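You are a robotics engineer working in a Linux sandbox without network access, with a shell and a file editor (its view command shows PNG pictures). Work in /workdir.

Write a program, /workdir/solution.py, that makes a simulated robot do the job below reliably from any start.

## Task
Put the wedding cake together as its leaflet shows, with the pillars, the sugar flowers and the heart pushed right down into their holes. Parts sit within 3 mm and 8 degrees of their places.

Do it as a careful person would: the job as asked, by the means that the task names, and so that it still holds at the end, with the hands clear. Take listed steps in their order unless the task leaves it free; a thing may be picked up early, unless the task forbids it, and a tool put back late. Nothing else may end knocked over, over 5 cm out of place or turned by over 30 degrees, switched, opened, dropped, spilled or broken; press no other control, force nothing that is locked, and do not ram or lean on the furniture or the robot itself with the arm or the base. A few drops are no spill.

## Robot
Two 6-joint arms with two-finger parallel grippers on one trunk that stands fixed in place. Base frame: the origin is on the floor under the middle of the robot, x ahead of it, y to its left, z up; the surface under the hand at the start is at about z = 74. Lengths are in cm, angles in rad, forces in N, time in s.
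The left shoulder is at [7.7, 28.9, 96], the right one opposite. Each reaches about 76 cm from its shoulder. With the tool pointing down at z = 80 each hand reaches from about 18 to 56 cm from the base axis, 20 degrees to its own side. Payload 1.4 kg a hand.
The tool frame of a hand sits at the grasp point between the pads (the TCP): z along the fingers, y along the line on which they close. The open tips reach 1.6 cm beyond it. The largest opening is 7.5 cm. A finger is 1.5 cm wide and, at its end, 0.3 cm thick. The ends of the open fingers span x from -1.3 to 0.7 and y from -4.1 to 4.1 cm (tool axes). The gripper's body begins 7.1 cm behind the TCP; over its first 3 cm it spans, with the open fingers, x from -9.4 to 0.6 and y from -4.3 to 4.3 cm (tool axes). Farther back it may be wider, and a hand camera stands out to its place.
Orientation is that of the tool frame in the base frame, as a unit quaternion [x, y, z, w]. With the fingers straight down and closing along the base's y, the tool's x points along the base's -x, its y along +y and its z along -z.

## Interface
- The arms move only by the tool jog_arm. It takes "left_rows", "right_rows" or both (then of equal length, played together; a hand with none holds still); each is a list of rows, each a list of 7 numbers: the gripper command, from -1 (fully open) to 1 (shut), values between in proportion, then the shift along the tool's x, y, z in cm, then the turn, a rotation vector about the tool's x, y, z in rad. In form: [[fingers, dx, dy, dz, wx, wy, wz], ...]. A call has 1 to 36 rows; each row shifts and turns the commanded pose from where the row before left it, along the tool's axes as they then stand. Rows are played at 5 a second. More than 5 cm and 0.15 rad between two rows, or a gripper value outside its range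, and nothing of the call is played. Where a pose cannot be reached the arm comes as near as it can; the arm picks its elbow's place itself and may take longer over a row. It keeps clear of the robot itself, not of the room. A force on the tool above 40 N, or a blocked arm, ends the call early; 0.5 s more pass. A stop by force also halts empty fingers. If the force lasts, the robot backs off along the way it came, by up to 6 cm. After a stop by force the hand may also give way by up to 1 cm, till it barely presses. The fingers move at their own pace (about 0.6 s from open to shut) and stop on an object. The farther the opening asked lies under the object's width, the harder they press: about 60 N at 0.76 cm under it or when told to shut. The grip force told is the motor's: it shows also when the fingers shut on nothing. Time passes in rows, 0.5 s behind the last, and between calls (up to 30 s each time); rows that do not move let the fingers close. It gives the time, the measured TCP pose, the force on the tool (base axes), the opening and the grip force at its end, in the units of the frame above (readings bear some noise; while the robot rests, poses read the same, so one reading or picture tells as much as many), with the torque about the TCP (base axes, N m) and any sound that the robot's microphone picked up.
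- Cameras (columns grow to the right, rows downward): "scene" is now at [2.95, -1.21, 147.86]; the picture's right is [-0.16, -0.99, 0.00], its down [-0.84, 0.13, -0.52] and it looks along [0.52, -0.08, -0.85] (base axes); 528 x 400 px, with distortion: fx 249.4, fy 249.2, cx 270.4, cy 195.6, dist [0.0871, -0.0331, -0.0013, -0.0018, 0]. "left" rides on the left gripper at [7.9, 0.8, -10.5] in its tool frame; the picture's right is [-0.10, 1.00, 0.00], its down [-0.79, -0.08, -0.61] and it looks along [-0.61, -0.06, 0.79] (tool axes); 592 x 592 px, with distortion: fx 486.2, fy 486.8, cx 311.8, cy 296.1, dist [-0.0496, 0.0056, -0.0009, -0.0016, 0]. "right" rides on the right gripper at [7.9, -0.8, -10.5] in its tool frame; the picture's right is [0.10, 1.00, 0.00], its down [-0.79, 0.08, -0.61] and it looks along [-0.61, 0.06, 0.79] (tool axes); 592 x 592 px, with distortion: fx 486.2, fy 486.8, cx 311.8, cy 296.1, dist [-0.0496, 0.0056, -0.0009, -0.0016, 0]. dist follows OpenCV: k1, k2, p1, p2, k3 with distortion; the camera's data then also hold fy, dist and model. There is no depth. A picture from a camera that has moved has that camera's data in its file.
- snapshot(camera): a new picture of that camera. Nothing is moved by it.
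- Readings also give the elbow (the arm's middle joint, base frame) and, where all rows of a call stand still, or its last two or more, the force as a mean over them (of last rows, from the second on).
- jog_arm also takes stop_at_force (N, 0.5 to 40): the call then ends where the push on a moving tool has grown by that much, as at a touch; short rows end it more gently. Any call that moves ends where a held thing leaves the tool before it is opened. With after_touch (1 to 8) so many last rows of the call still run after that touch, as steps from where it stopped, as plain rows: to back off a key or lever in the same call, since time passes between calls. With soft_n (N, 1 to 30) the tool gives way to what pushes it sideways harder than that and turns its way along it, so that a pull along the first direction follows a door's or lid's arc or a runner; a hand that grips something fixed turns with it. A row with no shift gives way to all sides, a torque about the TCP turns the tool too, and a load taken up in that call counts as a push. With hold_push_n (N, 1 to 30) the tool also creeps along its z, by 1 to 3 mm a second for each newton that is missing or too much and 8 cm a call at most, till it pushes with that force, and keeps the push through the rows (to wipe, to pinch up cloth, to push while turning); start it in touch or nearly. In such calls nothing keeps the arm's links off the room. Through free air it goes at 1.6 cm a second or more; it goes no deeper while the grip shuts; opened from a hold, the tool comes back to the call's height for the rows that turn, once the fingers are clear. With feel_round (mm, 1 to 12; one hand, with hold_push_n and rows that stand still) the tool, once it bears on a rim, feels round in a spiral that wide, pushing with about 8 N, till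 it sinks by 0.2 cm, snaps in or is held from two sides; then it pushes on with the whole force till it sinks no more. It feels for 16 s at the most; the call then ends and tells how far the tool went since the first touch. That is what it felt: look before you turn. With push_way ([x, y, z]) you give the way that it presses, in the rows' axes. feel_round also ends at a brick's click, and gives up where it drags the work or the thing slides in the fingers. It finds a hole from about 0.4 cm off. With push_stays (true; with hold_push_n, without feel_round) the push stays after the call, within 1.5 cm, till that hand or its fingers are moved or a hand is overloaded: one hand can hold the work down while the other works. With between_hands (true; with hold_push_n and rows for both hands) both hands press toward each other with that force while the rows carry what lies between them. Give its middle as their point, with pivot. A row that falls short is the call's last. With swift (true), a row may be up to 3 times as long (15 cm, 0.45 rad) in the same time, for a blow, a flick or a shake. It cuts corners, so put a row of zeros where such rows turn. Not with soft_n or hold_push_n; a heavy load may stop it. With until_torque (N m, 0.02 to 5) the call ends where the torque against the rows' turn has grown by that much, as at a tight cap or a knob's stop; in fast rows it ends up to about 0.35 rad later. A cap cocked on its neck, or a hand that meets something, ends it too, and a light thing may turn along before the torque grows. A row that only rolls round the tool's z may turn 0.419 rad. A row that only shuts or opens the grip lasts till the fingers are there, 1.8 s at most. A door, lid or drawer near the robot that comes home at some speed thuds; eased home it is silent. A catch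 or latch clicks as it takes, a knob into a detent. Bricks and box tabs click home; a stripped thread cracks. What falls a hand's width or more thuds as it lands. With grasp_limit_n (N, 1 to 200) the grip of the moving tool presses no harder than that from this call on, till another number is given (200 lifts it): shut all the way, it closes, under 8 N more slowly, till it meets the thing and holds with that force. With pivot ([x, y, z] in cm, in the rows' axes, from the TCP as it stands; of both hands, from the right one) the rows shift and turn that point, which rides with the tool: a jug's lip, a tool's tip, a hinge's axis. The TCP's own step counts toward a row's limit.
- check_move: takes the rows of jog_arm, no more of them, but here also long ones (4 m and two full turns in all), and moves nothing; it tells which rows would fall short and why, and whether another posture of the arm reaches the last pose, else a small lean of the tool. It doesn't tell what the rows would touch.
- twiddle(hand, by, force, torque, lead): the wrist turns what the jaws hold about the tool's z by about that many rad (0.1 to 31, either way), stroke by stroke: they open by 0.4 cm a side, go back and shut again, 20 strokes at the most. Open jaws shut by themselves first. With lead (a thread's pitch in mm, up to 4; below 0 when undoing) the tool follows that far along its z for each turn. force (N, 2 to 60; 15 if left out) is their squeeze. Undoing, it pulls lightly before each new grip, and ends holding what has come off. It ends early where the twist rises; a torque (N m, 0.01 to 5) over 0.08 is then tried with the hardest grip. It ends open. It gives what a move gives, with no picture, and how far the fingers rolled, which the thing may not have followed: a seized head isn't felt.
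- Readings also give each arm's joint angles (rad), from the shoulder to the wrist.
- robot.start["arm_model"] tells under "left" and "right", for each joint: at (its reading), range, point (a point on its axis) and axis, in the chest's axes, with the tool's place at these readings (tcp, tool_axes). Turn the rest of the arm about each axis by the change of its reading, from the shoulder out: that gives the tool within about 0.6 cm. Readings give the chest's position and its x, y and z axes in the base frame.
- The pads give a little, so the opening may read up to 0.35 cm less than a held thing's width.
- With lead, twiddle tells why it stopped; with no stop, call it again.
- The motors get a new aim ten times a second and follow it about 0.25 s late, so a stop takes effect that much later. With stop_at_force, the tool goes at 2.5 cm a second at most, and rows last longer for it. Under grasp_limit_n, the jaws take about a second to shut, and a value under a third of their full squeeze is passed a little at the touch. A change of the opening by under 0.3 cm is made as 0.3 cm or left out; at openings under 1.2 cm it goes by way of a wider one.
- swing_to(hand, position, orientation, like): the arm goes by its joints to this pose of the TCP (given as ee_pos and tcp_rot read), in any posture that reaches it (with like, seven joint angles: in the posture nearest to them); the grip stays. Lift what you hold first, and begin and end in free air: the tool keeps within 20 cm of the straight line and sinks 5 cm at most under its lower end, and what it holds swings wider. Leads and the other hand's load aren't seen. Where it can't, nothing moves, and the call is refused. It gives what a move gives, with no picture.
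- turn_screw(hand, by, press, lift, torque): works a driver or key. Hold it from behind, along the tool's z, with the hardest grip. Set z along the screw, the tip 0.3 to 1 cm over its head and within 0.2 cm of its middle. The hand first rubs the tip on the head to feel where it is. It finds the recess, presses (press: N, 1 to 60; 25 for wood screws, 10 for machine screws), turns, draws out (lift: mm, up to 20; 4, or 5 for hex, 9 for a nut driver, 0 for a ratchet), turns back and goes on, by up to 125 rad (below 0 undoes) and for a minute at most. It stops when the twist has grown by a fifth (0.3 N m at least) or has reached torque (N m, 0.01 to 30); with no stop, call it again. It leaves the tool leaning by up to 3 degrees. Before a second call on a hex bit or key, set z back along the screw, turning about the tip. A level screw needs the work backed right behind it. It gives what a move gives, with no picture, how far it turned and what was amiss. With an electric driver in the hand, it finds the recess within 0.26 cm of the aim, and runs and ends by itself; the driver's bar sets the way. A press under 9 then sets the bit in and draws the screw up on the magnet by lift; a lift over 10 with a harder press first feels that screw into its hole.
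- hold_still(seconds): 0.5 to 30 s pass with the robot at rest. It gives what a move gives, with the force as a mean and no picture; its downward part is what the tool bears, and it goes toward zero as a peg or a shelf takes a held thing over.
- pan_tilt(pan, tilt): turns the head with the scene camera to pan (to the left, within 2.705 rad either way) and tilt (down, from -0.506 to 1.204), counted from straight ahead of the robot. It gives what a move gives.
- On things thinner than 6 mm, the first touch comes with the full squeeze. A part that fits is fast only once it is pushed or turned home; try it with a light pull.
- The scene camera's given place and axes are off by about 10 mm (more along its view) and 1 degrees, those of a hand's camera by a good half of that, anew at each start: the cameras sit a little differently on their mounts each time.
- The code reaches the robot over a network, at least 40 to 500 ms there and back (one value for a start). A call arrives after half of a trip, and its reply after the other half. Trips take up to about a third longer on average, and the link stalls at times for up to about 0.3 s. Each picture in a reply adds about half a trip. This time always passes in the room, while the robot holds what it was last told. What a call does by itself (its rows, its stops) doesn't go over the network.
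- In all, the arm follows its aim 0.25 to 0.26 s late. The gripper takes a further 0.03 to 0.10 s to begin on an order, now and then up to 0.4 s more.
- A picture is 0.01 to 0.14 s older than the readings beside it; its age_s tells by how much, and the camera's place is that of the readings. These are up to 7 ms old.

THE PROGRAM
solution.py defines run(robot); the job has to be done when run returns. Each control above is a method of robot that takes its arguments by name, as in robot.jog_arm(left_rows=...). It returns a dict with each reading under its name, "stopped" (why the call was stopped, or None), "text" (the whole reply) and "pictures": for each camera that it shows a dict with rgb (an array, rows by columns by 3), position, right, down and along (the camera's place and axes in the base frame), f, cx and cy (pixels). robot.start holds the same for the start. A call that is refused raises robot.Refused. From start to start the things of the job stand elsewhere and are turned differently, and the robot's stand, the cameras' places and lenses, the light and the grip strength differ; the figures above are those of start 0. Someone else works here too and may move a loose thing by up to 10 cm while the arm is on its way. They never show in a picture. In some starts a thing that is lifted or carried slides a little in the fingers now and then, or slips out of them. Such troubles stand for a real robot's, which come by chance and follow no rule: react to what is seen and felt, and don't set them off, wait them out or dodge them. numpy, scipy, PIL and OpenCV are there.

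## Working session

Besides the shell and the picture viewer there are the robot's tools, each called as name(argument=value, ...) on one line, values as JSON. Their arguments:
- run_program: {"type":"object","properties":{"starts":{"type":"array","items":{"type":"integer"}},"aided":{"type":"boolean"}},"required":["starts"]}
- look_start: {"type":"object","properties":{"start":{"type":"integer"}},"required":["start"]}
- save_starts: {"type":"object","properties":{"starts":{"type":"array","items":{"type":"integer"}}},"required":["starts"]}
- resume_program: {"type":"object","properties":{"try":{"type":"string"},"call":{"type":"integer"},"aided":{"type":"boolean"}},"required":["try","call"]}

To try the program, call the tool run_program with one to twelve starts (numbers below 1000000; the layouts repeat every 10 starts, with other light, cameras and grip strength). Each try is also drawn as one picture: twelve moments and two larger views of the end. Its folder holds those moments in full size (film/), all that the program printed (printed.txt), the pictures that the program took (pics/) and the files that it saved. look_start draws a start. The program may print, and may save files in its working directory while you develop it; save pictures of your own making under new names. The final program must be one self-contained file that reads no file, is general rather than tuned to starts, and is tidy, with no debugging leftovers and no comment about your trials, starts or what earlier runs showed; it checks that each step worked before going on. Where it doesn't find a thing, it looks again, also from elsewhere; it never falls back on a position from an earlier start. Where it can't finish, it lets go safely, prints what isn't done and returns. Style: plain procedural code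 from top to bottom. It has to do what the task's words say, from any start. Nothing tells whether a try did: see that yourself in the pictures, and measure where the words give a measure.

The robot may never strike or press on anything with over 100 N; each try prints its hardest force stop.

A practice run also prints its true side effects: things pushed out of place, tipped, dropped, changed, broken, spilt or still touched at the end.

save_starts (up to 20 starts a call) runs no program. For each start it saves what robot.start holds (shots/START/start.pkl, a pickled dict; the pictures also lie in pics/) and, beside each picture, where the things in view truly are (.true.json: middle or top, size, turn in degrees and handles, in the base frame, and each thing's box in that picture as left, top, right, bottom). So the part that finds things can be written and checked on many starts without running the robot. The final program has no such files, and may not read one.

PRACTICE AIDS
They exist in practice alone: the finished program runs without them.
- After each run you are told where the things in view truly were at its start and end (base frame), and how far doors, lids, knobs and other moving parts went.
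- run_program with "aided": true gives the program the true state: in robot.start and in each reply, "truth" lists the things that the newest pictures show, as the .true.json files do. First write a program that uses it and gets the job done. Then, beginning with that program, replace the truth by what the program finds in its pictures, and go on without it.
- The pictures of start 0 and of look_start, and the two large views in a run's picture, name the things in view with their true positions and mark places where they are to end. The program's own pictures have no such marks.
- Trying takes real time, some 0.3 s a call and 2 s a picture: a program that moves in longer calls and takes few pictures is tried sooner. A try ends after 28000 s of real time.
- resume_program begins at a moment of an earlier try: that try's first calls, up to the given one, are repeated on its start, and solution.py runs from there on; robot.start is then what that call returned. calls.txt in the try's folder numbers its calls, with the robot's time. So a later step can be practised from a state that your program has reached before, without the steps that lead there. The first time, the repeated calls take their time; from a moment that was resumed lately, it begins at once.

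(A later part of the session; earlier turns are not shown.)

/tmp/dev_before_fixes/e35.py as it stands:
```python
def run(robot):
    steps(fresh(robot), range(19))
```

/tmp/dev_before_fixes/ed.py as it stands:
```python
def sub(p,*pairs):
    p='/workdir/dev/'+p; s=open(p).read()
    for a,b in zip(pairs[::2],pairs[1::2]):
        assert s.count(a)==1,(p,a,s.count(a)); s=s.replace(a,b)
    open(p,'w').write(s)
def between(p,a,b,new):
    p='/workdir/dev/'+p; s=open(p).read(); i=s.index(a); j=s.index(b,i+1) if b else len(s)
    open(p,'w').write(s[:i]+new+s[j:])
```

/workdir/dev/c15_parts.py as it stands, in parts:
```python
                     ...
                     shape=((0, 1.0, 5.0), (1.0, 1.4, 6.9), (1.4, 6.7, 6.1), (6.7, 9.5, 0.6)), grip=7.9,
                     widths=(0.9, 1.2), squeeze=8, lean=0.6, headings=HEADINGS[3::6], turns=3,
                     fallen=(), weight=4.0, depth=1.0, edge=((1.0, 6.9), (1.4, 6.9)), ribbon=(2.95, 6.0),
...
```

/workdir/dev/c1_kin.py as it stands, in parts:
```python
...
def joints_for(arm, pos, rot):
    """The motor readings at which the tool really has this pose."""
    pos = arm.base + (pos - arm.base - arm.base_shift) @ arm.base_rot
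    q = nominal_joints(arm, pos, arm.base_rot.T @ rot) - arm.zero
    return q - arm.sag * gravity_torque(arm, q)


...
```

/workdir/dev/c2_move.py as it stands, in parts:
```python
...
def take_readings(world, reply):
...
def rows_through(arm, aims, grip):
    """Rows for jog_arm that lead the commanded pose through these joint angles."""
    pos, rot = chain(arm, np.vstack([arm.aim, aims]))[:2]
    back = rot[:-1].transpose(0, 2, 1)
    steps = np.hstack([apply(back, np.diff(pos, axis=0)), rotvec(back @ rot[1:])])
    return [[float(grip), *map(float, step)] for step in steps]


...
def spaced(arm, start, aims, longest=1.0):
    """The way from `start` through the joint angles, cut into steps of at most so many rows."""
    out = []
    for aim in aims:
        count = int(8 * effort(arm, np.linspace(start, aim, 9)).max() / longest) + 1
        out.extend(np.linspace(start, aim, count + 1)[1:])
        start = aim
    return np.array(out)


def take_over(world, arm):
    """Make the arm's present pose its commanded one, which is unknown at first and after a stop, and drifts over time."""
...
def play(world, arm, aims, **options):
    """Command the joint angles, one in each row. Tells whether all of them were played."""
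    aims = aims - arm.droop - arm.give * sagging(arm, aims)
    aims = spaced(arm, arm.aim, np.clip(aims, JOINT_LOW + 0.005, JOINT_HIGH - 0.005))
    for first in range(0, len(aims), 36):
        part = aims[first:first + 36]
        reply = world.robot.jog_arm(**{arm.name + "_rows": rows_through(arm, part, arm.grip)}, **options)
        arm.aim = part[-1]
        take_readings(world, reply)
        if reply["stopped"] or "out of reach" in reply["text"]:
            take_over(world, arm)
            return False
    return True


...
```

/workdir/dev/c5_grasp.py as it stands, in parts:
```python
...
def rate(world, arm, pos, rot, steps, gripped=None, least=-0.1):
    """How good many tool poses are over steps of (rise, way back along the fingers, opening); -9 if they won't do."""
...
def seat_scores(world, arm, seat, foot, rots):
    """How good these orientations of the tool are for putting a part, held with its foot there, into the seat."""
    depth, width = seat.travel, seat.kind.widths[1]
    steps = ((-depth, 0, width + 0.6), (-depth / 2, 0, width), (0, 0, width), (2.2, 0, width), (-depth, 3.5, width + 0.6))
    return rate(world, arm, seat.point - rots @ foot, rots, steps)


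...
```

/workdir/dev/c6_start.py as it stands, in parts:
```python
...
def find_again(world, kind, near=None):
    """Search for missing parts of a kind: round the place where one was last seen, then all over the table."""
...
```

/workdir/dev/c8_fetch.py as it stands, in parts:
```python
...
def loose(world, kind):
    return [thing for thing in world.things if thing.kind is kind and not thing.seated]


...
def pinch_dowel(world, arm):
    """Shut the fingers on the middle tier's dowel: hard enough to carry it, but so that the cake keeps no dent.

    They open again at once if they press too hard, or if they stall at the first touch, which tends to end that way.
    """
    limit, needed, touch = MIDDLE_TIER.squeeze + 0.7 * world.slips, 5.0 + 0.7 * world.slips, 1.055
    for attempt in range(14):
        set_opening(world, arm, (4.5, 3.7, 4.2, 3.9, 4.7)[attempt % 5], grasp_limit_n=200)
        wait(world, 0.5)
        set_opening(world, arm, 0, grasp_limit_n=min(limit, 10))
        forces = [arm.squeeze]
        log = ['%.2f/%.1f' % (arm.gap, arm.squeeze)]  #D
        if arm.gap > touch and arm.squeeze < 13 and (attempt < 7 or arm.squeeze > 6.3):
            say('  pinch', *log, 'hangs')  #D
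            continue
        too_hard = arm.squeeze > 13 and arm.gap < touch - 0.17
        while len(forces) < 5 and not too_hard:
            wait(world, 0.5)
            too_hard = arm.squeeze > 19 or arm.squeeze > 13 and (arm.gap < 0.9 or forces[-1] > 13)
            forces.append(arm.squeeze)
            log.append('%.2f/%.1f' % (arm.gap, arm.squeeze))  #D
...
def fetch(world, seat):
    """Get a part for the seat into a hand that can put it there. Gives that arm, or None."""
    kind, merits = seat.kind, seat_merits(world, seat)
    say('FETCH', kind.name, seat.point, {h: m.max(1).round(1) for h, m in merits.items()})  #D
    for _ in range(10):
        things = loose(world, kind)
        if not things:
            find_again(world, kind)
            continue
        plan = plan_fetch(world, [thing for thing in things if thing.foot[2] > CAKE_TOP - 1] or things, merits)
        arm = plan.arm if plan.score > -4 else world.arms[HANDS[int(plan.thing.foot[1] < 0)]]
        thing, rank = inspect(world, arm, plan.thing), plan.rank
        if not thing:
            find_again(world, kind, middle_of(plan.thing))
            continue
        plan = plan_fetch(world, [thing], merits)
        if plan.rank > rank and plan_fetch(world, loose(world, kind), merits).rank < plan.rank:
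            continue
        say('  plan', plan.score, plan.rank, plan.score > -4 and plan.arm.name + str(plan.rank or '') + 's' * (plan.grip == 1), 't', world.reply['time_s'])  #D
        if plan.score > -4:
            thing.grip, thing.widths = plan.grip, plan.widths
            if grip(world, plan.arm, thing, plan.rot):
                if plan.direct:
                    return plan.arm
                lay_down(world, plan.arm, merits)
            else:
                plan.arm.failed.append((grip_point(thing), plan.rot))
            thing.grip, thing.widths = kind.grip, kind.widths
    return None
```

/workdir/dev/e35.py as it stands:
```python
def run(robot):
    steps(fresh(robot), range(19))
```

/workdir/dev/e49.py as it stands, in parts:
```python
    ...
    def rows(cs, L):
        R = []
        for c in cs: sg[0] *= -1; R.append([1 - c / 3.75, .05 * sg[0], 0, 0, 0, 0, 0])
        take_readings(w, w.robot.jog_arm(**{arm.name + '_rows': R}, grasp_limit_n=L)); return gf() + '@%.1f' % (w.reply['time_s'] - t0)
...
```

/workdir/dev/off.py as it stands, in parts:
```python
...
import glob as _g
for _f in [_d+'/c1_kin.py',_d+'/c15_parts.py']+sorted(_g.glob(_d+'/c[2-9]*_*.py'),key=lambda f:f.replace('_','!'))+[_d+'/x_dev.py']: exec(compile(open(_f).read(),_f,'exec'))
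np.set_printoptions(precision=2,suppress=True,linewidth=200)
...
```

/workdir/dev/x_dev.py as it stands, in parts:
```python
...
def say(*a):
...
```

```bash
cd /workdir; python3 - <<'E'
exec(open('/workdir/dev/ed.py').read())
sub('c2_move.py','''    """The way from `start` through the joint angles, cut into steps of at most so many rows."""
    out = []
    for aim in aims:
''','''    """The way from `start` through the joint angles, cut into steps of at most so many rows.

    Poses for which the arm is too short are left out.
    """
    out = []
    for aim in (aim for aim in aims if np.isfinite(aim).all()):
''','''    return np.array(out)
''','''    return np.reshape(out, (-1, 6))
''','''        reply = world.robot.jog_arm(**{arm.name + "_rows": rows_through(arm, part, arm.grip)}, **options)
        arm.aim = part[-1]
        take_readings(world, reply)
        if reply["stopped"] or "out of reach" in reply["text"]:
            take_over(world, arm)
            return False
''','''        try:
            take_readings(world, world.robot.jog_arm(**{arm.name + "_rows": rows_through(arm, part, arm.grip)}, **options))
            stopped = world.reply["stopped"] or "out of reach" in world.reply["text"]
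        except world.robot.Refused as e:  #D
            say('!! jog refused', str(e)[:150]); stopped = True  #D
        except world.robot.Refused:
            stopped = True
        if stopped:
            take_over(world, arm)
            return False
        arm.aim = part[-1]
''')
sub('c5_grasp.py','''    return rate(world, arm, seat.point - rots @ foot, rots, steps)
''','''    pos = seat.point - rots @ foot
    elbow_bend = np.nan_to_num(joints_for(arm, pos, rots)[:, 2], nan=1.0)
    return rate(world, arm, pos, rots, steps) - 2.5 * np.maximum(0.6 - elbow_bend, 0)
''')
sub('c15_parts.py','squeeze=8,','squeeze=7.9,')
sub('c8_fetch.py','(4.5, 3.7, 4.2, 3.9, 4.7)[attempt % 5]','(5.5, 3.1, 4.6, 4.2)[attempt % 4]',
'if arm.gap > touch and arm.squeeze < 13 and (attempt < 7 or arm.squeeze > 6.3):','if arm.gap > max(touch, 0.92 + arm.squeeze / 79) and (attempt < 7 or arm.squeeze > 6.3):')
E
cat dev/c6_start.py; cat dev/c4_plan.py
```

```text
# ---------------------------------------------------------------- getting ready

def cake_in(view):
    """The bottom tier's x, y and yaw from its three holes for the pillars; None if it doesn't show."""
    _, places, widths = holes_on_level(view, CAKE_TOP)
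    for trio in combinations(places[np.abs(np.log(widths / 1.7)) < 0.3], 3):
        cubes = ((trio - np.mean(trio, 0)) @ [1, 1j, 0] / 4.6) ** 3
        if np.abs(cubes - cubes.mean()).max() < 0.45 and 0.6 < abs(cubes.mean()) < 1.6:
            return np.array([*np.mean(trio, 0)[:2], np.angle(cubes.mean()) / 3])
    return None


def look_down(world, target, distance):
    """A picture of the target from as nearly above as the nearer arm can take it; None if it can't get there."""
    arm = world.arms[HANDS[int(target[1] < 0)]]
    park(world, other_arm(world, arm))
    q, rays, distances = viewpoints(world, arm, np.array(target), 0.85 * distance, 1.4 * distance, (-0.2, -0.1))
    scores = -2 * rays[:, 2] - np.abs(np.log(distances / distance)) + ease_of(q) - 0.2 * norm(q[:, 4:])
    return None if travel_to_best(world, arm, q, scores) is None else look(world, arm)


def search_cake(world):
    for x, y in ((48, 0), (38, -1), (58, 0), (48, 20), (48, -20), (35, 25), (35, -25), (58, 25), (58, -25)):
        view = look_down(world, (x, y, CAKE_TOP), 38)
        cake = view and cake_in(view)
        if cake is not None:
            return cake
    return None


def sight_cake(world, arm, count=12):
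    """Take pictures of the bottom tier from postures that differ as much as they can."""
    middle, random = np.array([*world.cake[:2], CAKE_TOP]), world.random.uniform
    facing = np.arctan2(*(middle - arm.base)[1::-1])
    rots = leaning(facing + random(-0.9, 0.9, 1500), random(-0.2, 0.8, 1500), random(-0.8, 0.8, 1500))
    rays = apply(rots @ arm.cam_rot, unit(random([-0.1, -0.25, 1], [0.1, -0.08, 1], (1500, 3))))
    q = joints_for(arm, middle - rays * random(21, 33, (1500, 1)) - rots @ arm.cam_pos, rots)
    q = q[(clearance(world, arm, q) > 2) & (joint_room(q) > 0.15) & (np.nan_to_num(q[:, 2]) > 0.4) & (rays[:, 2] < -0.55)]
    chosen, views = [0] * (len(q) > 0), []
    while 0 < len(chosen) < count:
        chosen.append(norm(q[:, None] - q[chosen]).min(1).argmax())
    while chosen:
        nearest = min(chosen, key=lambda i: norm(q[i] - arm.q))
        chosen.remove(nearest)
        if travel(world, arm, q[nearest]):
            views.append(look(world, arm))
            add_sight(world, views[-1], 4.5)
    if views:
        arm.tips, arm.table_colour = find_fingertips(views), table_colour(views, world.cake)


def set_cake(world, cake):
    """Note where the cake stands, with all that sits on it."""
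    for thing in world.things:
        if thing.seated:
            thing.foot = turn(2, cake[2] - world.cake[2]) @ (thing.foot - world.cake * [1, 1, 0]) + cake * [1, 1, 0]
    world.cake, world.fixtures["cake"] = cake, [(*cake, 0, 0, 9.9, CAKE_TOP), (*cake, 0, 0, 12, 75.2)]


def open_holes(world):
    """The holes that show from above in the cake as it is now, each with its width."""
    solids = solids_of(world, [thing for thing in world.things if thing.seated])
    holes = {(*mark, seat.width) for seat in seats_of(world) for mark in seat.marks}
    return np.array([hole for hole in sorted(holes) if abs(distance_to(solids, np.array(hole[:3]))) < 0.2])


def cake_move(view, cake, holes):
    """The shift and turn of the cake that best put these holes on dark round spots, and how dark those are."""
    span = 0.08 * np.arange(-250, 251)
    x, y = np.meshgrid(span, span, indexing="ij")
    darkness = {}
    for z, width in {tuple(hole[2:]) for hole in holes}:
        logs = np.log(sample(view, np.stack([cake[0] + x, cake[1] + y, z + 0 * x], -1)).mean(2) + 10)
        radius, quarter = (a[232:-232, 232:-232] for a in (np.hypot(x, y) / width, 2 * (x > 0) + (y > 0)))
        parts = [radius < 0.4] + [(np.abs(radius - 0.68) < 0.12) & (quarter == i) for i in range(4)]
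        inside, *around = (cv2.filter2D(logs, -1, np.float32(part / part.sum())) for part in parts)
        darkness[z, width] = cv2.GaussianBlur(np.clip(np.min(around, 0) - inside, 0, 0.8), (0, 0), 1.5)
    turns = np.arange(-0.6, 0.61, 0.02)
    scores = np.zeros((len(turns), 281, 281))
    for score, angle in zip(scores, turns):
        corners = 110 + np.rint((holes[:, :2] - cake[:2]) @ turn(2, -angle)[:2, :2] / 0.08).astype(int)
        for (row, column), hole in zip(corners, holes):
            score += darkness[tuple(hole[2:])][row:row + 281, column:column + 281] / len(holes)
    scores -= 0.01 * np.hypot(x, y)[110:391, 110:391] + 0.1 * np.abs(turns)[:, None, None]
    best = np.unravel_index(scores.argmax(), scores.shape)
    return np.array([span[110 + best[1]], span[110 + best[2]], turns[best[0]]]), scores[best]


def follow_cake(world):
    """Look whether the cake has been moved."""
    holes = open_holes(world)
    for x, y in world.cake[:2] + [(0, 0), (-7, 0), (0, 8), (0, -8)]:
        view = look_down(world, (x, y, holes[:, 2].mean()), 30)
        move, darkness = cake_move(view, world.cake, holes) if view else (None, 0)
        say('  follow cake', move, float(darkness), len(holes))  #D
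        if darkness > 0.28:
            if norm(move * [1, 1, 8]) > 0.6:
                set_cake(world, world.cake + move)
            return


def get_ready(world):
    """Find the bottom tier and calibrate both arms on it. Tells whether that worked."""
    world.fixtures["unknown"] = [(45, 0, 0, 25, 70, 0, 88), (67, 0, 0, 20, 70, 0, 101)]
    for arm in world.arms.values():
        take_over(world, arm)
    for arm in world.arms.values():
        park(world, arm)
    for _ in range(3):
        world.cake = world.cake_guess = search_cake(world)
        if world.cake is None:
            continue
        world.fixtures["unknown"][1] = (world.cake[0] + 28, 0, 0, 20, 70, 0, 101)
        for arm in world.arms.values():
            arm.sights = []
            park(world, other_arm(world, arm))
            sight_cake(world, arm)
        if min(len(arm.sights) for arm in world.arms.values()) >= 8 and calibrate(world) < 5:
            set_cake(world, world.cake)
            return True
    return False


def scan(world, places, distance):
    views = [look_down(world, (x, y, TABLE_Z + 2), distance) for x, y in places]
    return [view for view in views if view]


def sweep(world, xs, ys, distance):
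    """Pictures of the table on both sides of the cake, row by row."""
    return scan(world, [world.cake[:2] + [x, side * y] for side in (-1, 1) for row, y in enumerate(ys)
                        for x in xs[::(-1) ** row]], distance)


def survey(world):
    """Find the table's extent, the fixtures and the parts."""
    views = sweep(world, (-13, 5), (9, 22, 36, 48), 38)
    find_fixtures(world, views)
    views += sweep(world, (-16, -3, 9), (15, 31, 47), 32)
    grid = grid_around(*world.cake[:2], 25, 62)
    world.table = cv2.convexHull(np.float32(grid[cv2.blur(top_view(views, grid, TABLE_Z, GREEN), (7, 7)) > 0.7][:, :2]))
    del world.fixtures["unknown"]
    find_parts(world, views, grid)


def find_again(world, kind, near=None):
    """Search for missing parts of a kind: round the place where one was last seen, then all over the table."""
    on_cake = (CAKE_TOP + 1.2, MIDDLE_TOP + 1.2)
    say('  FIND AGAIN', kind.name, near, missing(world, kind))  #D
    if near is not None and missing(world, kind):
        places = np.maximum(near[:2] + ring(7, (45, 135, 225, 315))[:, :2], [22, -99])
        find_parts(world, scan(world, places, 32), grid_around(*near[:2], 16, 16), on_cake)
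    if missing(world, kind):
        shift = world.random.uniform(-3, 3)
        views = sweep(world, np.array([-16, -3, 10]) + shift, np.array([5, 17, 29, 41, 53]) + shift, 32)
        find_parts(world, views, grid_around(*world.cake[:2], 25, 62), on_cake, 0.3 if loose(world, kind) else 0.14)


# ---------------------------------------------------------------- keeping clear

# A finger as rows of balls: z, radius and the x of each ball.
FINGER = ((1.3, 0.3, (-0.3, 0.25)), (0.5, 0.35, (-0.95, -0.3, 0.3)), (-0.5, 0.45, (-1.6, -0.7, 0.25)),
          (-1.8, 0.6, (-2.3, -1.05, 0.15)), (-3.3, 0.8, (-3.1, -1.55, 0.0)), (-5.0, 0.95, (-4.1, -2.05, 0.0)),
          (-6.5, 1.1, (-5.0, -2.5, 0.0)))
PALM = [(x, y, -8.7, 1.9) for x in (-7.8, -5.3, -2.8, -0.3) for y in (-4.3, -1.5, 1.5, 4.3)]
MOTOR = [(-4.4, 0, -12, 3.4), (-4.4, 0, -15.5, 3.6), (-4.4, 0, -19, 3.6)]
BRACKET = [(x, 0, -12, 1.3) for x in (0.5, 3.0, 5.5)]
BODY = [(-6, 0, 0, 20, 46, 2.5, 91.5), (6, 30, 0, 0, 0, 6.5, 102), (6, -30, 0, 0, 0, 6.5, 102)]


def hand_balls(arm, gap):
    """Balls (x, y, z, radius) that cover a hand, in its tool frame."""
    fingers = [(x, side * (gap / 2 + r), z, r) for z, r, xs in FINGER for x in xs for side in (-1, 1)]
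    return np.array(fingers + PALM + MOTOR + BRACKET + [(8.6, 0.8 * arm.side, -11.4, 2.2)])


def arm_balls(arm, q, gap):
    """Middles (..., n, 3) and radii of the balls that cover the whole arm at joint angles q."""
    pos, rot = true_pose(arm, q)
    hand = hand_balls(arm, gap)
    joints = chain(arm, q + arm.zero)[2]
    links = [joints[..., i, :] * (1 - s) + joints[..., i + 1, :] * s
             for i, shares in ((3, (0.5, 1.0)), (2, (0.2, 0.4, 0.6, 0.8, 1.0)), (1, (0.3, 0.55, 0.8, 1.0)))
             for s in shares]
    middles = np.concatenate([pos[..., None, :] + hand[:, :3] @ np.swapaxes(rot, -1, -2), np.stack(links, -2)], -2)
    return middles, np.concatenate([hand[:, 3], np.full(len(links), 4.8)])


def distance_to(solids, points, flat=0.0):
    """From points (or level discs of radius `flat`) to the nearest solid.

    A solid stands on the table: x, y, yaw, half length, half width, rounding and top.
    """
    nearest = points[..., 2] - TABLE_Z
    for x, y, yaw, length, width, rounding, top in solids:
        dx, dy, c, s = points[..., 0] - x, points[..., 1] - y, np.cos(yaw), np.sin(yaw)
        along, across = np.abs(c * dx + s * dy) - length, np.abs(c * dy - s * dx) - width
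        beside = np.hypot(np.maximum(along, 0), np.maximum(across, 0)) - rounding - flat \
            + np.minimum(np.maximum(along, across), 0)
        above = points[..., 2] - top
        nearest = np.minimum(nearest, np.where((beside > 0) & (above > 0), np.hypot(beside, above), np.maximum(beside, above)))
    return nearest


def between_arms(first, second):
    """The gap between sets of balls: the first (..., n, 3), the second (m, 3)."""
    (a, a_radii), (b, b_radii) = first, second
    squares = (a * a).sum(-1)[..., None] + (b * b).sum(-1) - 2 * a @ b.T
    return (np.sqrt(np.maximum(squares, 0)) - a_radii[:, None] - b_radii).min((-1, -2))


def solids_of(world, things, gripped=None):
    """The fixtures and these things as solids, but for the piece that is to be gripped at this point."""
    solids = BODY + [solid for fixture in world.fixtures.values() for solid in fixture]
    for thing in things:
        upright, lying = abs(thing.axis[2]), norm(thing.axis[:2])
        for low, high, radius in thing.kind.shape:
            middle, half = thing.foot + thing.axis * (low + high) / 2, (high - low) / 2
            if gripped is None or norm(gripped - middle) > half or norm(np.cross(gripped - middle, thing.axis)) > 0.01:
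                solids.append((*middle[:2], np.arctan2(thing.axis[1], thing.axis[0]), half * lying, radius * (1 - upright),
                               radius * upright, middle[2] + half * upright + radius * lying))
    return solids


def clearance(world, arm, q, gap=None, gripped=None):
    """The room around the arm and its load at joint angles q (..., 6); -9 out of reach.

    With a `gap` the room is that for working with the fingers so far apart: the load and the other arm
    don't count, and the room round the hand's body counts less.
    """
    room = np.full(q.shape[:-1], -9.0)
    good = (joint_room(q) > 0.04) & (np.nan_to_num(q[..., 2]) > 0.2)
    if good.any():
        other = other_arm(world, arm)
        solids = solids_of(world, world.things + ([held(other)] if other.load else []), gripped)
        middles, radii = arm_balls(arm, q[good], gap or max(arm.gap, 3.75 * (1 - arm.grip)))
        free = distance_to(solids, middles[:, :-4]) - radii[:-4]
        free = np.where(gap and radii[:-4] > 1.2, np.minimum(free - 0.3, 0.4 * free), free).min(-1)
        if arm.load and not gap:
            pos, rot = true_pose(arm, q[good])
            for low, high, radius in arm.load.kind.shape:
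                ball = min(radius, (high - low) / 2)
                heights = np.linspace(low + ball, high - ball, int((high - low) / 1.6) + 1)[:, None]
                points = pos[:, None] + (arm.load.foot + heights * arm.load.frame[:, 2]) @ np.swapaxes(rot, -1, -2)
                free = np.minimum(free, distance_to(solids, points, radius - ball).min(-1) - ball)
        if not gap:
            free = np.minimum(free, between_arms((middles, radii), arm_balls(other, other.q, other.gap)) - 3.0)
        room[good] = free
    return room


def other_arm(world, arm):
    return world.arms[HANDS[arm.name == "left"]]


def find_route(world, arm, goal, margin=3.0):
    """Joint angles that lead to the goal with room to spare, a heavy load upright; None if there are none."""
    ends = np.array([arm.q, goal])
    (pos, rot), end_room = chain(arm, ends)[:2], clearance(world, arm, ends)
    stops = ends[:, None] + np.zeros((2, 400, 6))
    spread = np.linspace(0, 1, 400)[:, None]
    for end in (0, 1):
        shift = world.random.uniform([-22, -14, 0], [6, 14, 22], (400, 3)) * spread ** 0.7
        shift += (pos[1 - end] - pos[end]) * world.random.uniform(0, 0.4, (400, 1)) * spread
        tip = turn(1, world.random.uniform(-0.9, 0.2, 400) * spread[:, 0] * (arm.weight == 0))
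        stops[end] = nominal_joints(arm, pos[end] + shift, rot[end] @ tip)
    corners = np.stack([arm.q + 0 * stops[0], *stops, goal + 0 * stops[0]], 1)
    corners[0, 1:3] = ends
    corners = corners[(joint_room(corners[:, 1:3]).min(1) > 0) | (np.arange(400) == 0)]
    if arm.weight:
        ways = straight_way(arm, corners[:, :-1], corners[:, 1:], 12).reshape(len(corners), -1, 6)
    else:
        ways = np.linspace(corners[:, :-1], corners[:, 1:], 12, axis=2).reshape(len(corners), -1, 6)
    ways = ways[joint_room(ways[:, 1:]).min(1) > 0.0]
    best, route = -0.9 * margin, None
    for way in ways[np.argsort(effort(arm, ways).sum(1))]:
        way = np.vstack([arm.q, spaced(arm, arm.q, way[1:], 0.45)]) if effort(arm, way).max() > 0.45 else way
        points = chain(arm, way)[0]
        wanted = np.minimum(margin, (np.maximum(end_room, -1) - 0.3 + 0.3 * norm(points[:, None] - pos)).min(1))
        room = clearance(world, arm, way[2:])
        spare = np.where(room < np.minimum(wanted[2:], 0.8), -9, room - wanted[2:]).min()
        if spare > best:
            best, route = spare, way
        if spare > -0.3:
            break
    return route


def back_off(world, arm):
    """Leave a tight place, the fingers as they are, on the straight way that gains room soonest."""
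    wanted, arm.grip = arm.grip, max(arm.grip, 1 - arm.gap / 3.75)
    ways = unit(world.random.normal(size=(200, 3)) + UP - arm.rot[:, 2])
    q = joints_for(arm, arm.pos + ways[:, None] * np.arange(1.0, 7)[:, None], arm.rot)
    way = q[np.minimum(clearance(world, arm, q), [0.6, 1, 2, 3, 3, 3]).sum(1).argmax()]
    say('  back off', arm.name, float(clearance(world, arm, arm.q)), clearance(world, arm, way))  #D
    if joint_room(way).min() > 0:
        glide(world, arm, way, 0.3)
    arm.grip = wanted


def travel(world, arm, goal):
    """Go to the joint angles around whatever is in the way. Tells whether the arm got there."""
    if not joint_room(goal) > 0:
        return False
    cramped = clearance(world, arm, arm.q) < 0.8
    route = None if cramped and not arm.load else find_route(world, arm, goal)
    if route is None and cramped:
        back_off(world, arm)
        route = find_route(world, arm, goal)
    return route is not None and glide(world, arm, route, 0.5 if arm.weight else 0.9)


def park(world, arm):
    goal = np.array([0.75 * arm.side, -0.3, 1.6, 1.4, 0, 0])
    return norm(arm.q - goal) < 0.1 or travel(world, arm, goal)


def travel_to_best(world, arm, postures, scores):
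    """Go to the best of the postures to which there is a way. Gives its number, or None."""
    scores = np.array(scores, float)
    for _ in range(4):
        if not len(scores) or scores.max() < -8:
            break
        best = scores.argmax()
        if travel(world, arm, postures[best]):
            return best
        scores[norm(postures - postures[best]) < 0.25] = -9
    return None


def viewpoints(world, arm, target, near, far, rows=(-0.35, -0.2), count=9000):
    """Postures that put the target in the picture, clear of the fingers, with their lines of sight and distances."""
    random = world.random.uniform
    facing = np.arctan2(*(target - arm.base)[1::-1])
    rots = leaning(facing + random(-2.4, 2.4, count), random(-0.5, 1.6, count), random(-1.8, 1.8, count))
    rays = apply(rots @ arm.cam_rot, unit(random([-0.1, rows[0], 1], [0.1, rows[1], 1], (count, 3))))
    distances = random(near, far, count)
    q = joints_for(arm, target - rays * distances[:, None] - rots @ arm.cam_pos, rots)
    good = np.flatnonzero((joint_room(q) > 0.08) & (rays[:, 2] < 0))[:1500]
    good = good[clearance(world, arm, q[good]) > 1.8]
    return q[good], rays[good], distances[good]


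def open_view(world, arm, target, rays, without=None):
    """How widely the lines of sight to the target pass everything else, the other arm too."""
    back = np.array([1.0, 1.6, 2.3, 3, 4, 5, 6, 7, 8.5, 10, 12, 14, 17, 20])
    points = target - rays[:, None] * back[:, None]
    other = other_arm(world, arm)
    middles, radii = arm_balls(other, other.q, other.gap)
    solids = solids_of(world, [thing for thing in world.things if thing is not without])
    return np.minimum(distance_to(solids, points), (norm(points[:, :, None] - middles) - radii).min(-1)).min(-1)
```

```bash
cd /workdir; python3 - <<'E'
exec(open('/workdir/dev/ed.py').read())
sub('c8_fetch.py','''    for _ in range(10):
        things = loose(world, kind)
        if not things:
            find_again(world, kind)
            continue
''','''    for _ in range(10):
        for _ in range(2):
            if not loose(world, kind):
                find_again(world, kind)
        things = loose(world, kind)
        if not things:
            break
''')
E
./mk dev/e35.py; cat dev/mk10.py | head -30; timeout 560 python3 dev/mk10.py 4 0 1 2>&1 | tail -20
```

```text
import sys,subprocess
from concurrent.futures import ThreadPoolExecutor
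code='''
exec(open('dev/mock.py').read())
import io,time
w=mock(layout(%d)); DEV.f=io.StringIO(); r=[]
for n in range(19):
    DEV.n=n; k=len(DEV.f.getvalue())
    try: ok=place(w,n)
    except Exception as e:
        import traceback; ok=False; print(traceback.format_exc()[-400:],file=DEV.f)
    L=DEV.f.getvalue()[k:]; P=[l.split() for l in L.split('\\n') if l.startswith('  plan')]
    r.append('%%d%%s%%s'%%(n,''.join(p[3].replace('eft','').replace('ight','') for p in P),'' if ok else '!FAIL')+'('+','.join(p[1][:3] for p in P)+')')
    if not ok: break
open('v/mock%d.log','w').write(DEV.f.getvalue())
print(%d,' '.join(r),'t',int(w.reply['time_s']),'cpu',int(time.process_time()))
'''
def go(i): 
    p=subprocess.run(['dev/o'],input=code%(i,i,i),text=True,capture_output=True,cwd='/workdir',env=dict(__import__('os').environ,OMP_NUM_THREADS='1',OPENBLAS_NUM_THREADS='1')); return p.stdout+p.stderr[-300:]
for o in ThreadPoolExecutor(5).map(go,map(int,sys.argv[1:]) if sys.argv[1:] else range(10)): print(o.strip())
4 0!FAIL() t 0 cpu 0
0 0!FAIL() t 0 cpu 0
1 0!FAIL() t 0 cpu 0
```

```bash
cd /workdir; cat v/mock4.log | tail -20; cat dev/mock.py
```

```text
t call last):
  File "<string>", line 7, in <module>
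  File "/workdir/dev/c9_run.py", line 30, in place
    take_over(world, arm)
    ~~~~~~~~~^^^^^^^^^^^^
  File "/workdir/dev/c2_move.py", line 51, in take_over
    take_readings(world, world.robot.swing_to(hand=arm.name, position=pos.tolist(),
                         ^^^^^^^^^^^^^^^^^^^^
AttributeError: 'Mock' object has no attribute 'swing_to'

# kinematic stand-in for the robot: no pictures, perfect parts
class Mock:
    class Refused(Exception): pass
    calls=0
    def hold_still(s,seconds): return None
def mock(w):
    g=globals(); w.robot=Mock(); w.reply={'time_s':0.}; w.table=cv2.convexHull(np.float32([[w.cake[0]+a,w.cake[1]+b] for a in (-22,25) for b in (-60,60)]))
    for a in w.arms.values(): a.aim=a.q; a.force=np.zeros(3)
    def play(world,arm,aims,**k):
        assert np.isfinite(aims).all(), 'nan aim'
        world.reply['time_s']+=.2*len(aims)+.8; arm.q=arm.aim=np.clip(aims[-1],JOINT_LOW,JOINT_HIGH); arm.pos,arm.rot=true_pose(arm,arm.q)
        arm.gap=(1-arm.grip)*3.75 if arm.grip<1 else min(arm.gap,.5 if 2.3<arm.gap<2.45 and world.width>2 else world.width); return True
    def look(world,arm):
        world.reply['time_s']+=.5; v=Record(arm=arm,q=arm.q,heading=0.,gap=arm.gap,rgb=np.zeros((592,592,3),np.uint8),colours=None,dist=np.zeros(5),matrix=np.array([[486,0,311.],[0,486,296],[0,0,1]])); place_view(v); return v
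    def fit_thing(world,t,views,reach): t.quality=.8; world.width=t.kind.widths[1]; return t
    def trace(view,t,*a): return 0*t.foot,t.axis,.2
    def find_again(*a): raise Exception('find_again')
    def set_opening(world,arm,gap,**k): arm.grip=float(np.clip(1-gap/3.75,-1,1)); arm.squeeze=6.; play(world,arm,[arm.q])
    g.update(set_opening=set_opening,tier_shift=lambda *a:np.zeros(3),play=play,look=look,fit_thing=fit_thing,match=lambda *a:(np.zeros(3),.8,1.),hole_shift=lambda *a:np.zeros(3),tier_turn=lambda t,v:0.,trace=trace,trace_ribbon=trace,keep=lambda v,*a,**k:v,find_again=find_again,take_readings=lambda *a:None)
    return w
```

```bash
cd /workdir; sed -i "s/    def hold_still(s,seconds): return None/    def hold_still(s,seconds): return None\n    def swing_to(s,**k): return None/" dev/mock.py; timeout 570 python3 dev/mk10.py 4 0 1 2>&1 | tail -20
```

```text
4 0r(2.9) 1l(3.3) 2l(4.2) 3l(4.0) 4l(2.7) 5l(3.6) 6l(3.3) 7l(3.5) 8r(3.5) 9r(2.3) 10r1r(4.2,3.4) 11r1r(4.1,3.7) 12r1r(3.1,3.4) 13l(3.7) 14r!FAIL(4.0) t 1104 cpu 39
0 0r1l(3.9,3.8) 1l(3.3) 2l(4.2) 3l(4.0) 4r(3.4) 5l(3.6) 6r(3.6) 7r(2.9) 8r(3.6) 9r1l(5.0,3.7) 10r1r(4.5,3.5) 11r1l(3.5,3.5) 12l1l(3.3,3.6) 13l(3.8) 14l!FAIL(4.0) t 1208 cpu 52
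1 0r1l(2.8,4.0) 1l(4.2) 2l(4.3) 3l(4.3) 4l(3.8) 5l(3.7) 6r(3.7) 7l(3.9) 8r(3.8) 9l(2.4) 10r1r(3.6,3.4) 11r2sr(2.8,3.4) 12r2sl(3.3,3.7) 13l(3.9) 14l!FAIL(4.3) t 1165 cpu 49
```

```bash
cd /workdir; tail -n 14 v/mock4.log | cut -c1-200; grep -A12 'FETCH collar \[61' v/mock4.log | cut -c1-200 | head -20
```

```text
    sight l [.00 .00 .00] 0.20 moved [.00 .00 .00] tip [-.08 -.05 1.70] axis [-.00 -.00 1.00]
   aim 0 miss [-.03 -.02 .30] twist [-.00 .00 .00] doubt 0.04 
    sight r [.00 .00 .00] 0.20 moved [.00 .00 .00] tip [-.06 -.05 1.08] axis [.01 .01 1.00]
    sight l [.00 .00 .00] 0.20 moved [.00 .00 .00] tip [-.06 -.05 1.08] axis [.01 .01 1.00]
   aim 1 miss [-.03 -.03 .00] twist [.01 -.01 -.00] doubt 0.03 
  sunk [-.05 -.05 .04] [.00 .00 .00] 
  TRY 0 [-.05 -.05 .04] IN 5.50 t 1099.80
  holes ([.00 .00 .00])
                                ~~~~~~~^^^^^^
  File "/workdir/dev/c55_see.py", line 31, in colours
    logs = np.log(cv2.GaussianBlur(view.rgb, (0, 0), 0.7) + np.float32(4)) - np.float32(view.arm.table_colour)
                                                                                        ^^^^^^^^^^^^^^^^^^^^^
AttributeError: 'types.SimpleNamespace' object has no attribute 'table_colour'

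FETCH collar [61.69 .69 87.70] left:[-9.20 -9.00 -9.10 1.10 1.70 1.40 -9.70 -9.80] right:[-9.20 -9.00 -9.10 -9.20 1.70 1.40 .70 .50]
  inspect left (collar [40.22 46.71 74.00] [.00 .00 1.00] 0.00 0.80) was [40.22 46.71 74.80] 
  plan 2.70 0 left t 269.10
  last look [.00 .00 .00] 0.80 1.00
  last look [.00 .00 .00] 0.80 1.00
  at grip [-.00 -.00 -.00] [.00 .00 .00]
  lifted gap 2.70 6.00 lean 0.70 pinch [-.15 -.00 1.00] 
  over (1.32 -32.39) t 288.60
    sight l [.00 .00 .00] 0.20 moved [.00 .00 .00] tip [.22 .23 1.70] axis [.11 .21 .97]
  watch ([.54 .76 -.35] 26.45 1.78) t 296.90
    sight r [.00 .00 .00] 0.20 moved [.00 .00 .00] tip [.22 .23 1.70] axis [.11 .21 .97]
   aim 0 miss [.00 -.02 .30] twist [.00 -.00 .00] doubt 0.03 
    sight l [.00 .00 .00] 0.20 moved [.00 .00 .00] tip [.16 .26 1.09] axis [.12 .21 .97]
```

run_program(starts=[75,76,77,78,79,84])

```text
start 75: the program ran to its end; ended at 2138 s after 1207 calls; force stops 0; side effects: cake rose3 on the floor; picture: runs/065_start75/film.png
truly, at the start (base frame, cm): bottom cake tier middle [40.5, -5.0, 78.1], turned -90.0 degrees; middle cake tier middle [58.8, 17.4, 78.7], turned -6.0 degrees; top cake tier middle [30.5, 12.9, 76.6], turned 71.0 degrees; cake pillar middle [27.2, 23.9, 80.7], turned -90.0 degrees; pillar collar middle [22.7, 8.2, 74.8], turned -106.0 degrees; cake pillar middle [33.2, 23.9, 80.7], turned -90.0 degrees; pillar collar middle [30.2, 44.8, 74.8], turned 12.0 degrees; cake pillar middle [39.2, 23.8, 80.7], turned -90.0 degrees; pillar collar middle [46.1, 39.4, 74.8], turned -31.0 degrees; sugar rose middle [23.5, -22.2, 76.2], turned 71.0 degrees; sugar rose middle [21.0, -45.2, 76.2], turned 115.0 degrees; sugar rose middle [25.1, -36.7, 77.0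], turned 132.0 degrees; sugar rose middle [39.1, -57.3, 75.3], turned 33.0 degrees; sugar rose middle [34.0, -35.1, 77.0], turned 150.0 degrees; sugar rose middle [44.7, -37.7, 76.2], turned -124.0 degrees; sugar rosebud middle [31.9, -13.7, 75.4], turned 132.0 degrees
truly, at the end (base frame, cm): bottom cake tier middle [40.6, -5.0, 78.1], turned -90.0 degrees; middle cake tier middle [59.6, 24.7, 78.7], turned -4.0 degrees; top cake tier middle [30.3, 13.3, 76.6], turned 72.0 degrees; cake pillar middle [45.2, -5.0, 81.4], turned -141.0 degrees; pillar collar middle [38.2, -8.9, 83.0], turned -27.0 degrees; cake pillar middle [38.3, -9.0, 81.4], turned -114.0 degrees; pillar collar middle [38.3, -1.0, 83.0], turned -56.0 degrees; cake pillar middle [38.3, -1.0, 81.4], turned -126.0 degrees; pillar collar middle [45.1, -4.9, 83.0], turned -85.0 degrees; sugar rose middle [40.6, 3.1, 82.0], turned -49.0 degrees; sugar rose middle [40.5, -13.2, 82.0], turned 31.0 degrees; sugar rose middle [33.6, -1.0, 82.0], turned 57.0 degrees; sugar rose middle [47.6, -9.1, 82.0], turned -171.0 degrees; sugar rose middle [47.5, -1.0, 82.0], turned -83.0 degrees; sugar rosebud middle [31.9, -13.0, 75.5], turned 126.0 degrees; sugar rosebud middle [20.2, -53.5, 75.9], turned -157.0 degrees

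start 76: the program ran to its end; ended at 1988 s after 1075 calls; force stops 0; side effects: none; picture: runs/065_start76/film.png
truly, at the start (base frame, cm): bottom cake tier middle [49.3, 6.1, 78.1], turned -90.0 degrees; middle cake tier middle [63.0, 28.4, 78.7], turned -179.0 degrees; top cake tier middle [49.8, 24.4, 76.6], turned 62.0 degrees; cake pillar middle [36.1, 37.4, 80.7], turned -88.0 degrees; pillar collar middle [31.5, 29.7, 74.8], turned -158.0 degrees; cake pillar middle [42.1, 37.7, 80.7], turned -88.0 degrees; pillar collar middle [37.5, 24.1, 74.8], turned 128.0 degrees; cake pillar middle [48.1, 37.9, 80.7], turned -88.0 degrees; pillar collar middle [30.2, 13.3, 74.8], turned -157.0 degrees; sugar rose middle [32.3, 6.9, 76.2], turned 127.0 degrees; sugar rose middle [48.2, -36.0, 75.3], turned -177.0 degrees; sugar rose middle [27.6, -26.1, 76.2], turned 63.0 degrees; sugar rose middle [45.5, -10.3, 76.2], turned -50.0 degrees; sugar rose middle [28.0, -14.4, 76.2], turned -105.0 degrees; sugar rose middle [49.7, -29.3, 75.0], turned -101.0 degrees; sugar rosebud middle [31.4, -0.1, 76.1], turned 132.0 degrees
truly, at the end (base frame, cm): bottom cake tier middle [49.3, 6.0, 78.1], turned -90.0 degrees; middle cake tier middle [49.4, 6.1, 91.5], turned 150.0 degrees; top cake tier middle [49.5, 6.1, 95.9], turned 35.0 degrees; pillar collar middle [47.1, 10.0, 83.0], turned -166.0 degrees; cake pillar middle [47.0, 10.0, 81.4], turned -124.0 degrees; pillar collar middle [47.1, 2.0, 83.0], turned 177.0 degrees; sugar rose middle [42.3, 10.1, 82.0], turned -103.0 degrees; sugar rose middle [49.4, 14.1, 82.0], turned 113.0 degrees; sugar rose middle [49.3, -2.0, 82.0], turned -100.0 degrees; sugar rose middle [56.4, 2.0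, 82.0], turned -7.0 degrees; sugar rose middle [42.4, 2.0, 82.0], turned -165.0 degrees; sugar rosebud middle [51.6, 10.1, 92.9], turned 103.0 degrees; sugar rosebud middle [51.6, 2.1, 92.9], turned 38.0 degrees; sugar rosebud middle [44.8, 6.0, 92.9], turned 29.0 degrees; heart topper middle [49.5, 6.1, 99.7], turned -89.0 degrees; pillar holder middle [42.1, 37.7, 75.7], turned -88.0 degrees

start 77: the program ran to its end; ended at 2128 s after 1054 calls; force stops 0; side effects: none; picture: runs/065_start77/film.png
truly, at the start (base frame, cm): bottom cake tier middle [50.5, -10.0, 78.1], turned -90.0 degrees; middle cake tier middle [62.8, 11.8, 78.7], turned -82.0 degrees; top cake tier middle [40.9, 16.7, 76.6], turned 132.0 degrees; cake pillar middle [55.4, 30.8, 80.7], turned -107.0 degrees; pillar collar middle [34.4, -11.3, 74.8], turned -151.0 degrees; cake pillar middle [61.1, 29.1, 80.7], turned -107.0 degrees; pillar collar middle [47.0, 27.5, 74.8], turned -179.0 degrees; pillar collar middle [31.9, 18.3, 74.8], turned -123.0 degrees; sugar rose middle [50.3, -25.3, 75.3], turned 56.0 degrees; sugar rose middle [32.5, -40.5, 76.2], turned 63.0 degrees; sugar rose middle [55.0, -25.1, 76.2], turned -8.0 degrees; sugar rose middle [30.7, -47.3, 76.2], turned -67.0 degrees; sugar rose middle [54.8, -37.5, 76.2], turned 79.0 degrees; sugar rosebud middle [35.4, -52.5, 76.1], turned 131.0 degrees; sugar rosebud middle [33.0, -23.2, 76.0], turned 155.0 degrees; large sugar rose middle [34.0, -17.4, 76.6], turned 102.0 degrees
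truly, at the end (base frame, cm): bottom cake tier middle [50.6, -10.0, 78.1], turned -90.0 degrees; middle cake tier middle [50.6, -10.1, 91.5], turned -90.0 degrees; top cake tier middle [50.6, -10.1, 95.9], turned 110.0 degrees; cake pillar middle [48.3, -6.1, 81.4], turned 124.0 degrees; pillar collar middle [48.3, -14.0, 83.0], turned -157.0 degrees; pillar collar middle [48.3, -6.0, 83.0], turned 113.0 degrees; sugar rose middle [43.6, -14.0, 82.0], turned 3.0 degrees; sugar rose middle [50.6, -1.9, 82.0], turned 135.0 degrees; sugar rose middle [50.6, -18.1, 82.0], turned 1.0 degrees; sugar rose middle [43.5, -6.0, 82.0], turned 106.0 degrees; sugar rosebud middle [52.9, -14.1, 92.9], turned -110.0 degrees; sugar rosebud middle [45.9, -10.1, 92.9], turned 160.0 degrees; sugar rosebud middle [52.9, -6.2, 92.9], turned 105.0 degrees; heart topper middle [50.6, -10.0, 99.7], turned -92.0 degrees; flower holder middle [44.1, -37.8, 75.6], turned -91.0 degrees

start 78: the program ran to its end; ended at 1885 s after 959 calls; force stops 1, the hardest at 40 N; side effects: none; picture: runs/065_start78/film.png
truly, at the start (base frame, cm): bottom cake tier middle [45.5, 0.0, 78.1], turned -90.0 degrees; middle cake tier middle [60.3, 20.8, 78.7], turned 1.0 degrees; top cake tier middle [36.4, 37.5, 76.6], turned -75.0 degrees; cake pillar middle [48.1, 41.0, 80.7], turned -106.0 degrees; pillar collar middle [29.3, 13.7, 74.8], turned -113.0 degrees; cake pillar middle [53.8, 39.4, 80.7], turned -106.0 degrees; pillar collar middle [38.2, 27.0, 74.8], turned 25.0 degrees; cake pillar middle [59.6, 37.7, 80.7], turned -106.0 degrees; pillar collar middle [28.3, 29.6, 74.8], turned -126.0 degrees; sugar rose middle [39.1, -19.7, 77.0], turned 34.0 degrees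; sugar rose middle [50.6, -19.4, 76.2], turned 98.0 degrees; sugar rose middle [26.8, -36.4, 76.2], turned 91.0 degrees; sugar rose middle [32.6, -46.6, 76.2], turned -152.0 degrees; sugar rose middle [39.4, -44.8, 76.2], turned 169.0 degrees; sugar rose middle [28.3, -31.0, 76.2], turned -180.0 degrees; sugar rosebud middle [49.8, -35.4, 76.0], turned -69.0 degrees
truly, at the end (base frame, cm): bottom cake tier middle [45.4, 0.2, 78.1], turned -90.0 degrees; middle cake tier middle [45.4, 0.0, 91.5], turned 30.0 degrees; top cake tier middle [45.5, 0.0, 95.9], turned -124.0 degrees; pillar collar middle [43.1, 4.1, 83.0], turned -99.0 degrees; pillar collar middle [43.1, -3.8, 83.0], turned 125.0 degrees; sugar rose middle [38.3, 4.2, 82.0], turned 34.0 degrees; sugar rose middle [45.4, -8.0, 82.0], turned 179.0 degrees; sugar rose middle [45.4, 8.2, 82.0], turned -61.0 degrees; sugar rose middle [38.4, -3.9, 82.0], turned 162.0 degrees; sugar rosebud middle [40.8, 0.1, 92.9], turned -49.0 degrees; sugar rosebud middle [47.7, 4.0, 92.9], turned 101.0 degrees; sugar rosebud middle [47.7, -3.9, 92.9], turned -75.0 degrees; heart topper middle [45.5, 0.0, 99.7], turned -90.0 degrees; flower holder middle [39.0, -27.5, 75.6], turned -90.0 degrees; pillar holder middle [53.9, 39.3, 75.7], turned -106.0 degrees

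start 79: the program ran to its end; ended at 831 s after 439 calls; force stops 0; side effects: none; picture: runs/065_start79/film.png
truly, at the start (base frame, cm): bottom cake tier middle [45.5, 0.0, 78.1], turned -90.0 degrees; middle cake tier middle [48.5, 21.1, 78.7], turned 86.0 degrees; top cake tier middle [46.5, 46.3, 76.6], turned -103.0 degrees; cake pillar middle [40.9, 37.2, 80.7], turned -96.0 degrees; pillar collar middle [28.3, 43.3, 74.8], turned 23.0 degrees; cake pillar middle [46.8, 36.6, 80.7], turned -96.0 degrees; pillar collar middle [29.3, 17.8, 74.8], turned -54.0 degrees; cake pillar middle [52.8, 36.0, 80.7], turned -96.0 degrees; pillar collar middle [35.6, 16.6, 74.8], turned -68.0 degrees; sugar rose middle [27.6, -10.5, 76.2], turned -29.0 degrees; sugar rose middle [25.3, -28.1, 76.2], turned -44.0 degrees; sugar rose middle [50.9, -31.7, 75.3], turned 120.0 degrees; sugar rose middle [43.0, -15.3, 76.2], turned -2.0 degrees; sugar rose middle [32.1, -44.8, 76.2], turned 162.0 degrees; sugar rose middle [50.2, -23.6, 76.2], turned 1.0 degrees; sugar rosebud middle [27.7, -1.8, 76.1], turned 39.0 degrees
truly, at the end (base frame, cm): bottom cake tier middle [45.5, 0.0, 78.1], turned -90.0 degrees; middle cake tier middle [48.5, 21.1, 78.7], turned 85.0 degrees; top cake tier middle [46.5, 46.3, 76.6], turned -103.0 degrees; cake pillar middle [46.8, 36.6, 80.7], turned -96.0 degrees; pillar collar middle [29.3, 17.8, 74.8], turned -54.0 degrees; cake pillar middle [52.8, 36.0, 80.7], turned -96.0 degrees; pillar collar middle [35.6, 16.6, 74.8], turned -68.0 degrees; sugar rose middle [27.6, -10.5, 76.2], turned -29.0 degrees; sugar rose middle [25.3, -28.1, 76.2], turned -44.0 degrees; sugar rose middle [50.9, -31.7, 75.3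], turned 120.0 degrees; sugar rose middle [43.0, -15.3, 76.2], turned -2.0 degrees; sugar rose middle [32.1, -44.8, 76.2], turned 162.0 degrees; sugar rose middle [50.2, -23.6, 76.2], turned 1.0 degrees; sugar rosebud middle [27.7, -1.8, 76.1], turned 39.0 degrees; sugar rosebud middle [31.8, -41.6, 76.0], turned 177.0 degrees; sugar rosebud middle [45.2, -41.0, 75.1], turned 20.0 degrees

start 84: the program ran to its end; ended at 2357 s after 1307 calls; force stops 1, the hardest at 40 N; side effects: none; picture: runs/065_start84/film.png
truly, at the start (base frame, cm): bottom cake tier middle [57.5, 0.8, 78.1], turned -92.0 degrees; middle cake tier middle [58.5, 23.3, 78.7], turned 86.0 degrees; top cake tier middle [39.7, 8.3, 76.6], turned 87.0 degrees; cake pillar middle [53.8, 39.8, 80.7], turned -81.0 degrees; pillar collar middle [43.5, 27.7, 74.8], turned 80.0 degrees; pillar collar middle [43.4, 17.0, 74.8], turned -31.0 degrees; pillar collar middle [40.6, 46.2, 74.8], turned -97.0 degrees; sugar rose middle [38.5, -9.4, 76.2], turned -4.0 degrees; sugar rose middle [41.3, -44.7, 76.1], turned 131.0 degrees; sugar rose middle [59.5, -37.9, 76.2], turned 172.0 degrees; sugar rose middle [61.8, -32.2, 76.3], turned 133.0 degrees; sugar rose middle [49.7, -47.4, 76.2], turned 116.0 degrees; sugar rose middle [36.4, -24.5, 75.3], turned 99.0 degrees; sugar rosebud middle [37.7, -30.8, 76.0], turned 24.0 degrees; sugar rosebud middle [37.0, -15.1, 76.0], turned 82.0 degrees; sugar rosebud middle [37.8, -26.5, 75.1], turned 94.0 degrees
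truly, at the end (base frame, cm): bottom cake tier middle [57.5, 0.8, 78.1], turned -92.0 degrees; middle cake tier middle [57.6, 0.8, 91.5], turned 28.0 degrees; top cake tier middle [57.7, 0.8, 95.9], turned 66.0 degrees; pillar collar middle [55.1, -3.1, 83.0], turned -60.0 degrees; pillar collar middle [55.4, 4.8, 83.0], turned -156.0 degrees; sugar rose middle [50.7, 5.0, 82.0], turned 98.0 degrees; sugar rose middle [57.8, 8.9, 82.0], turned -152.0 degrees; sugar rose middle [50.5, -3.0, 82.0], turned 156.0 degrees; sugar rose middle [57.2, -7.3, 82.0], turned -91.0 degrees; sugar rosebud middle [59.7, -3.2, 92.9], turned 62.0 degrees; sugar rosebud middle [60.1, 4.7, 92.9], turned -170.0 degrees; sugar rosebud middle [53.0, 0.9, 92.9], turned -10.0 degrees; heart topper middle [57.7, 0.8, 99.7], turned -93.0 degrees; flower holder middle [49.0, -27.5, 75.6], turned -90.0 degrees
```

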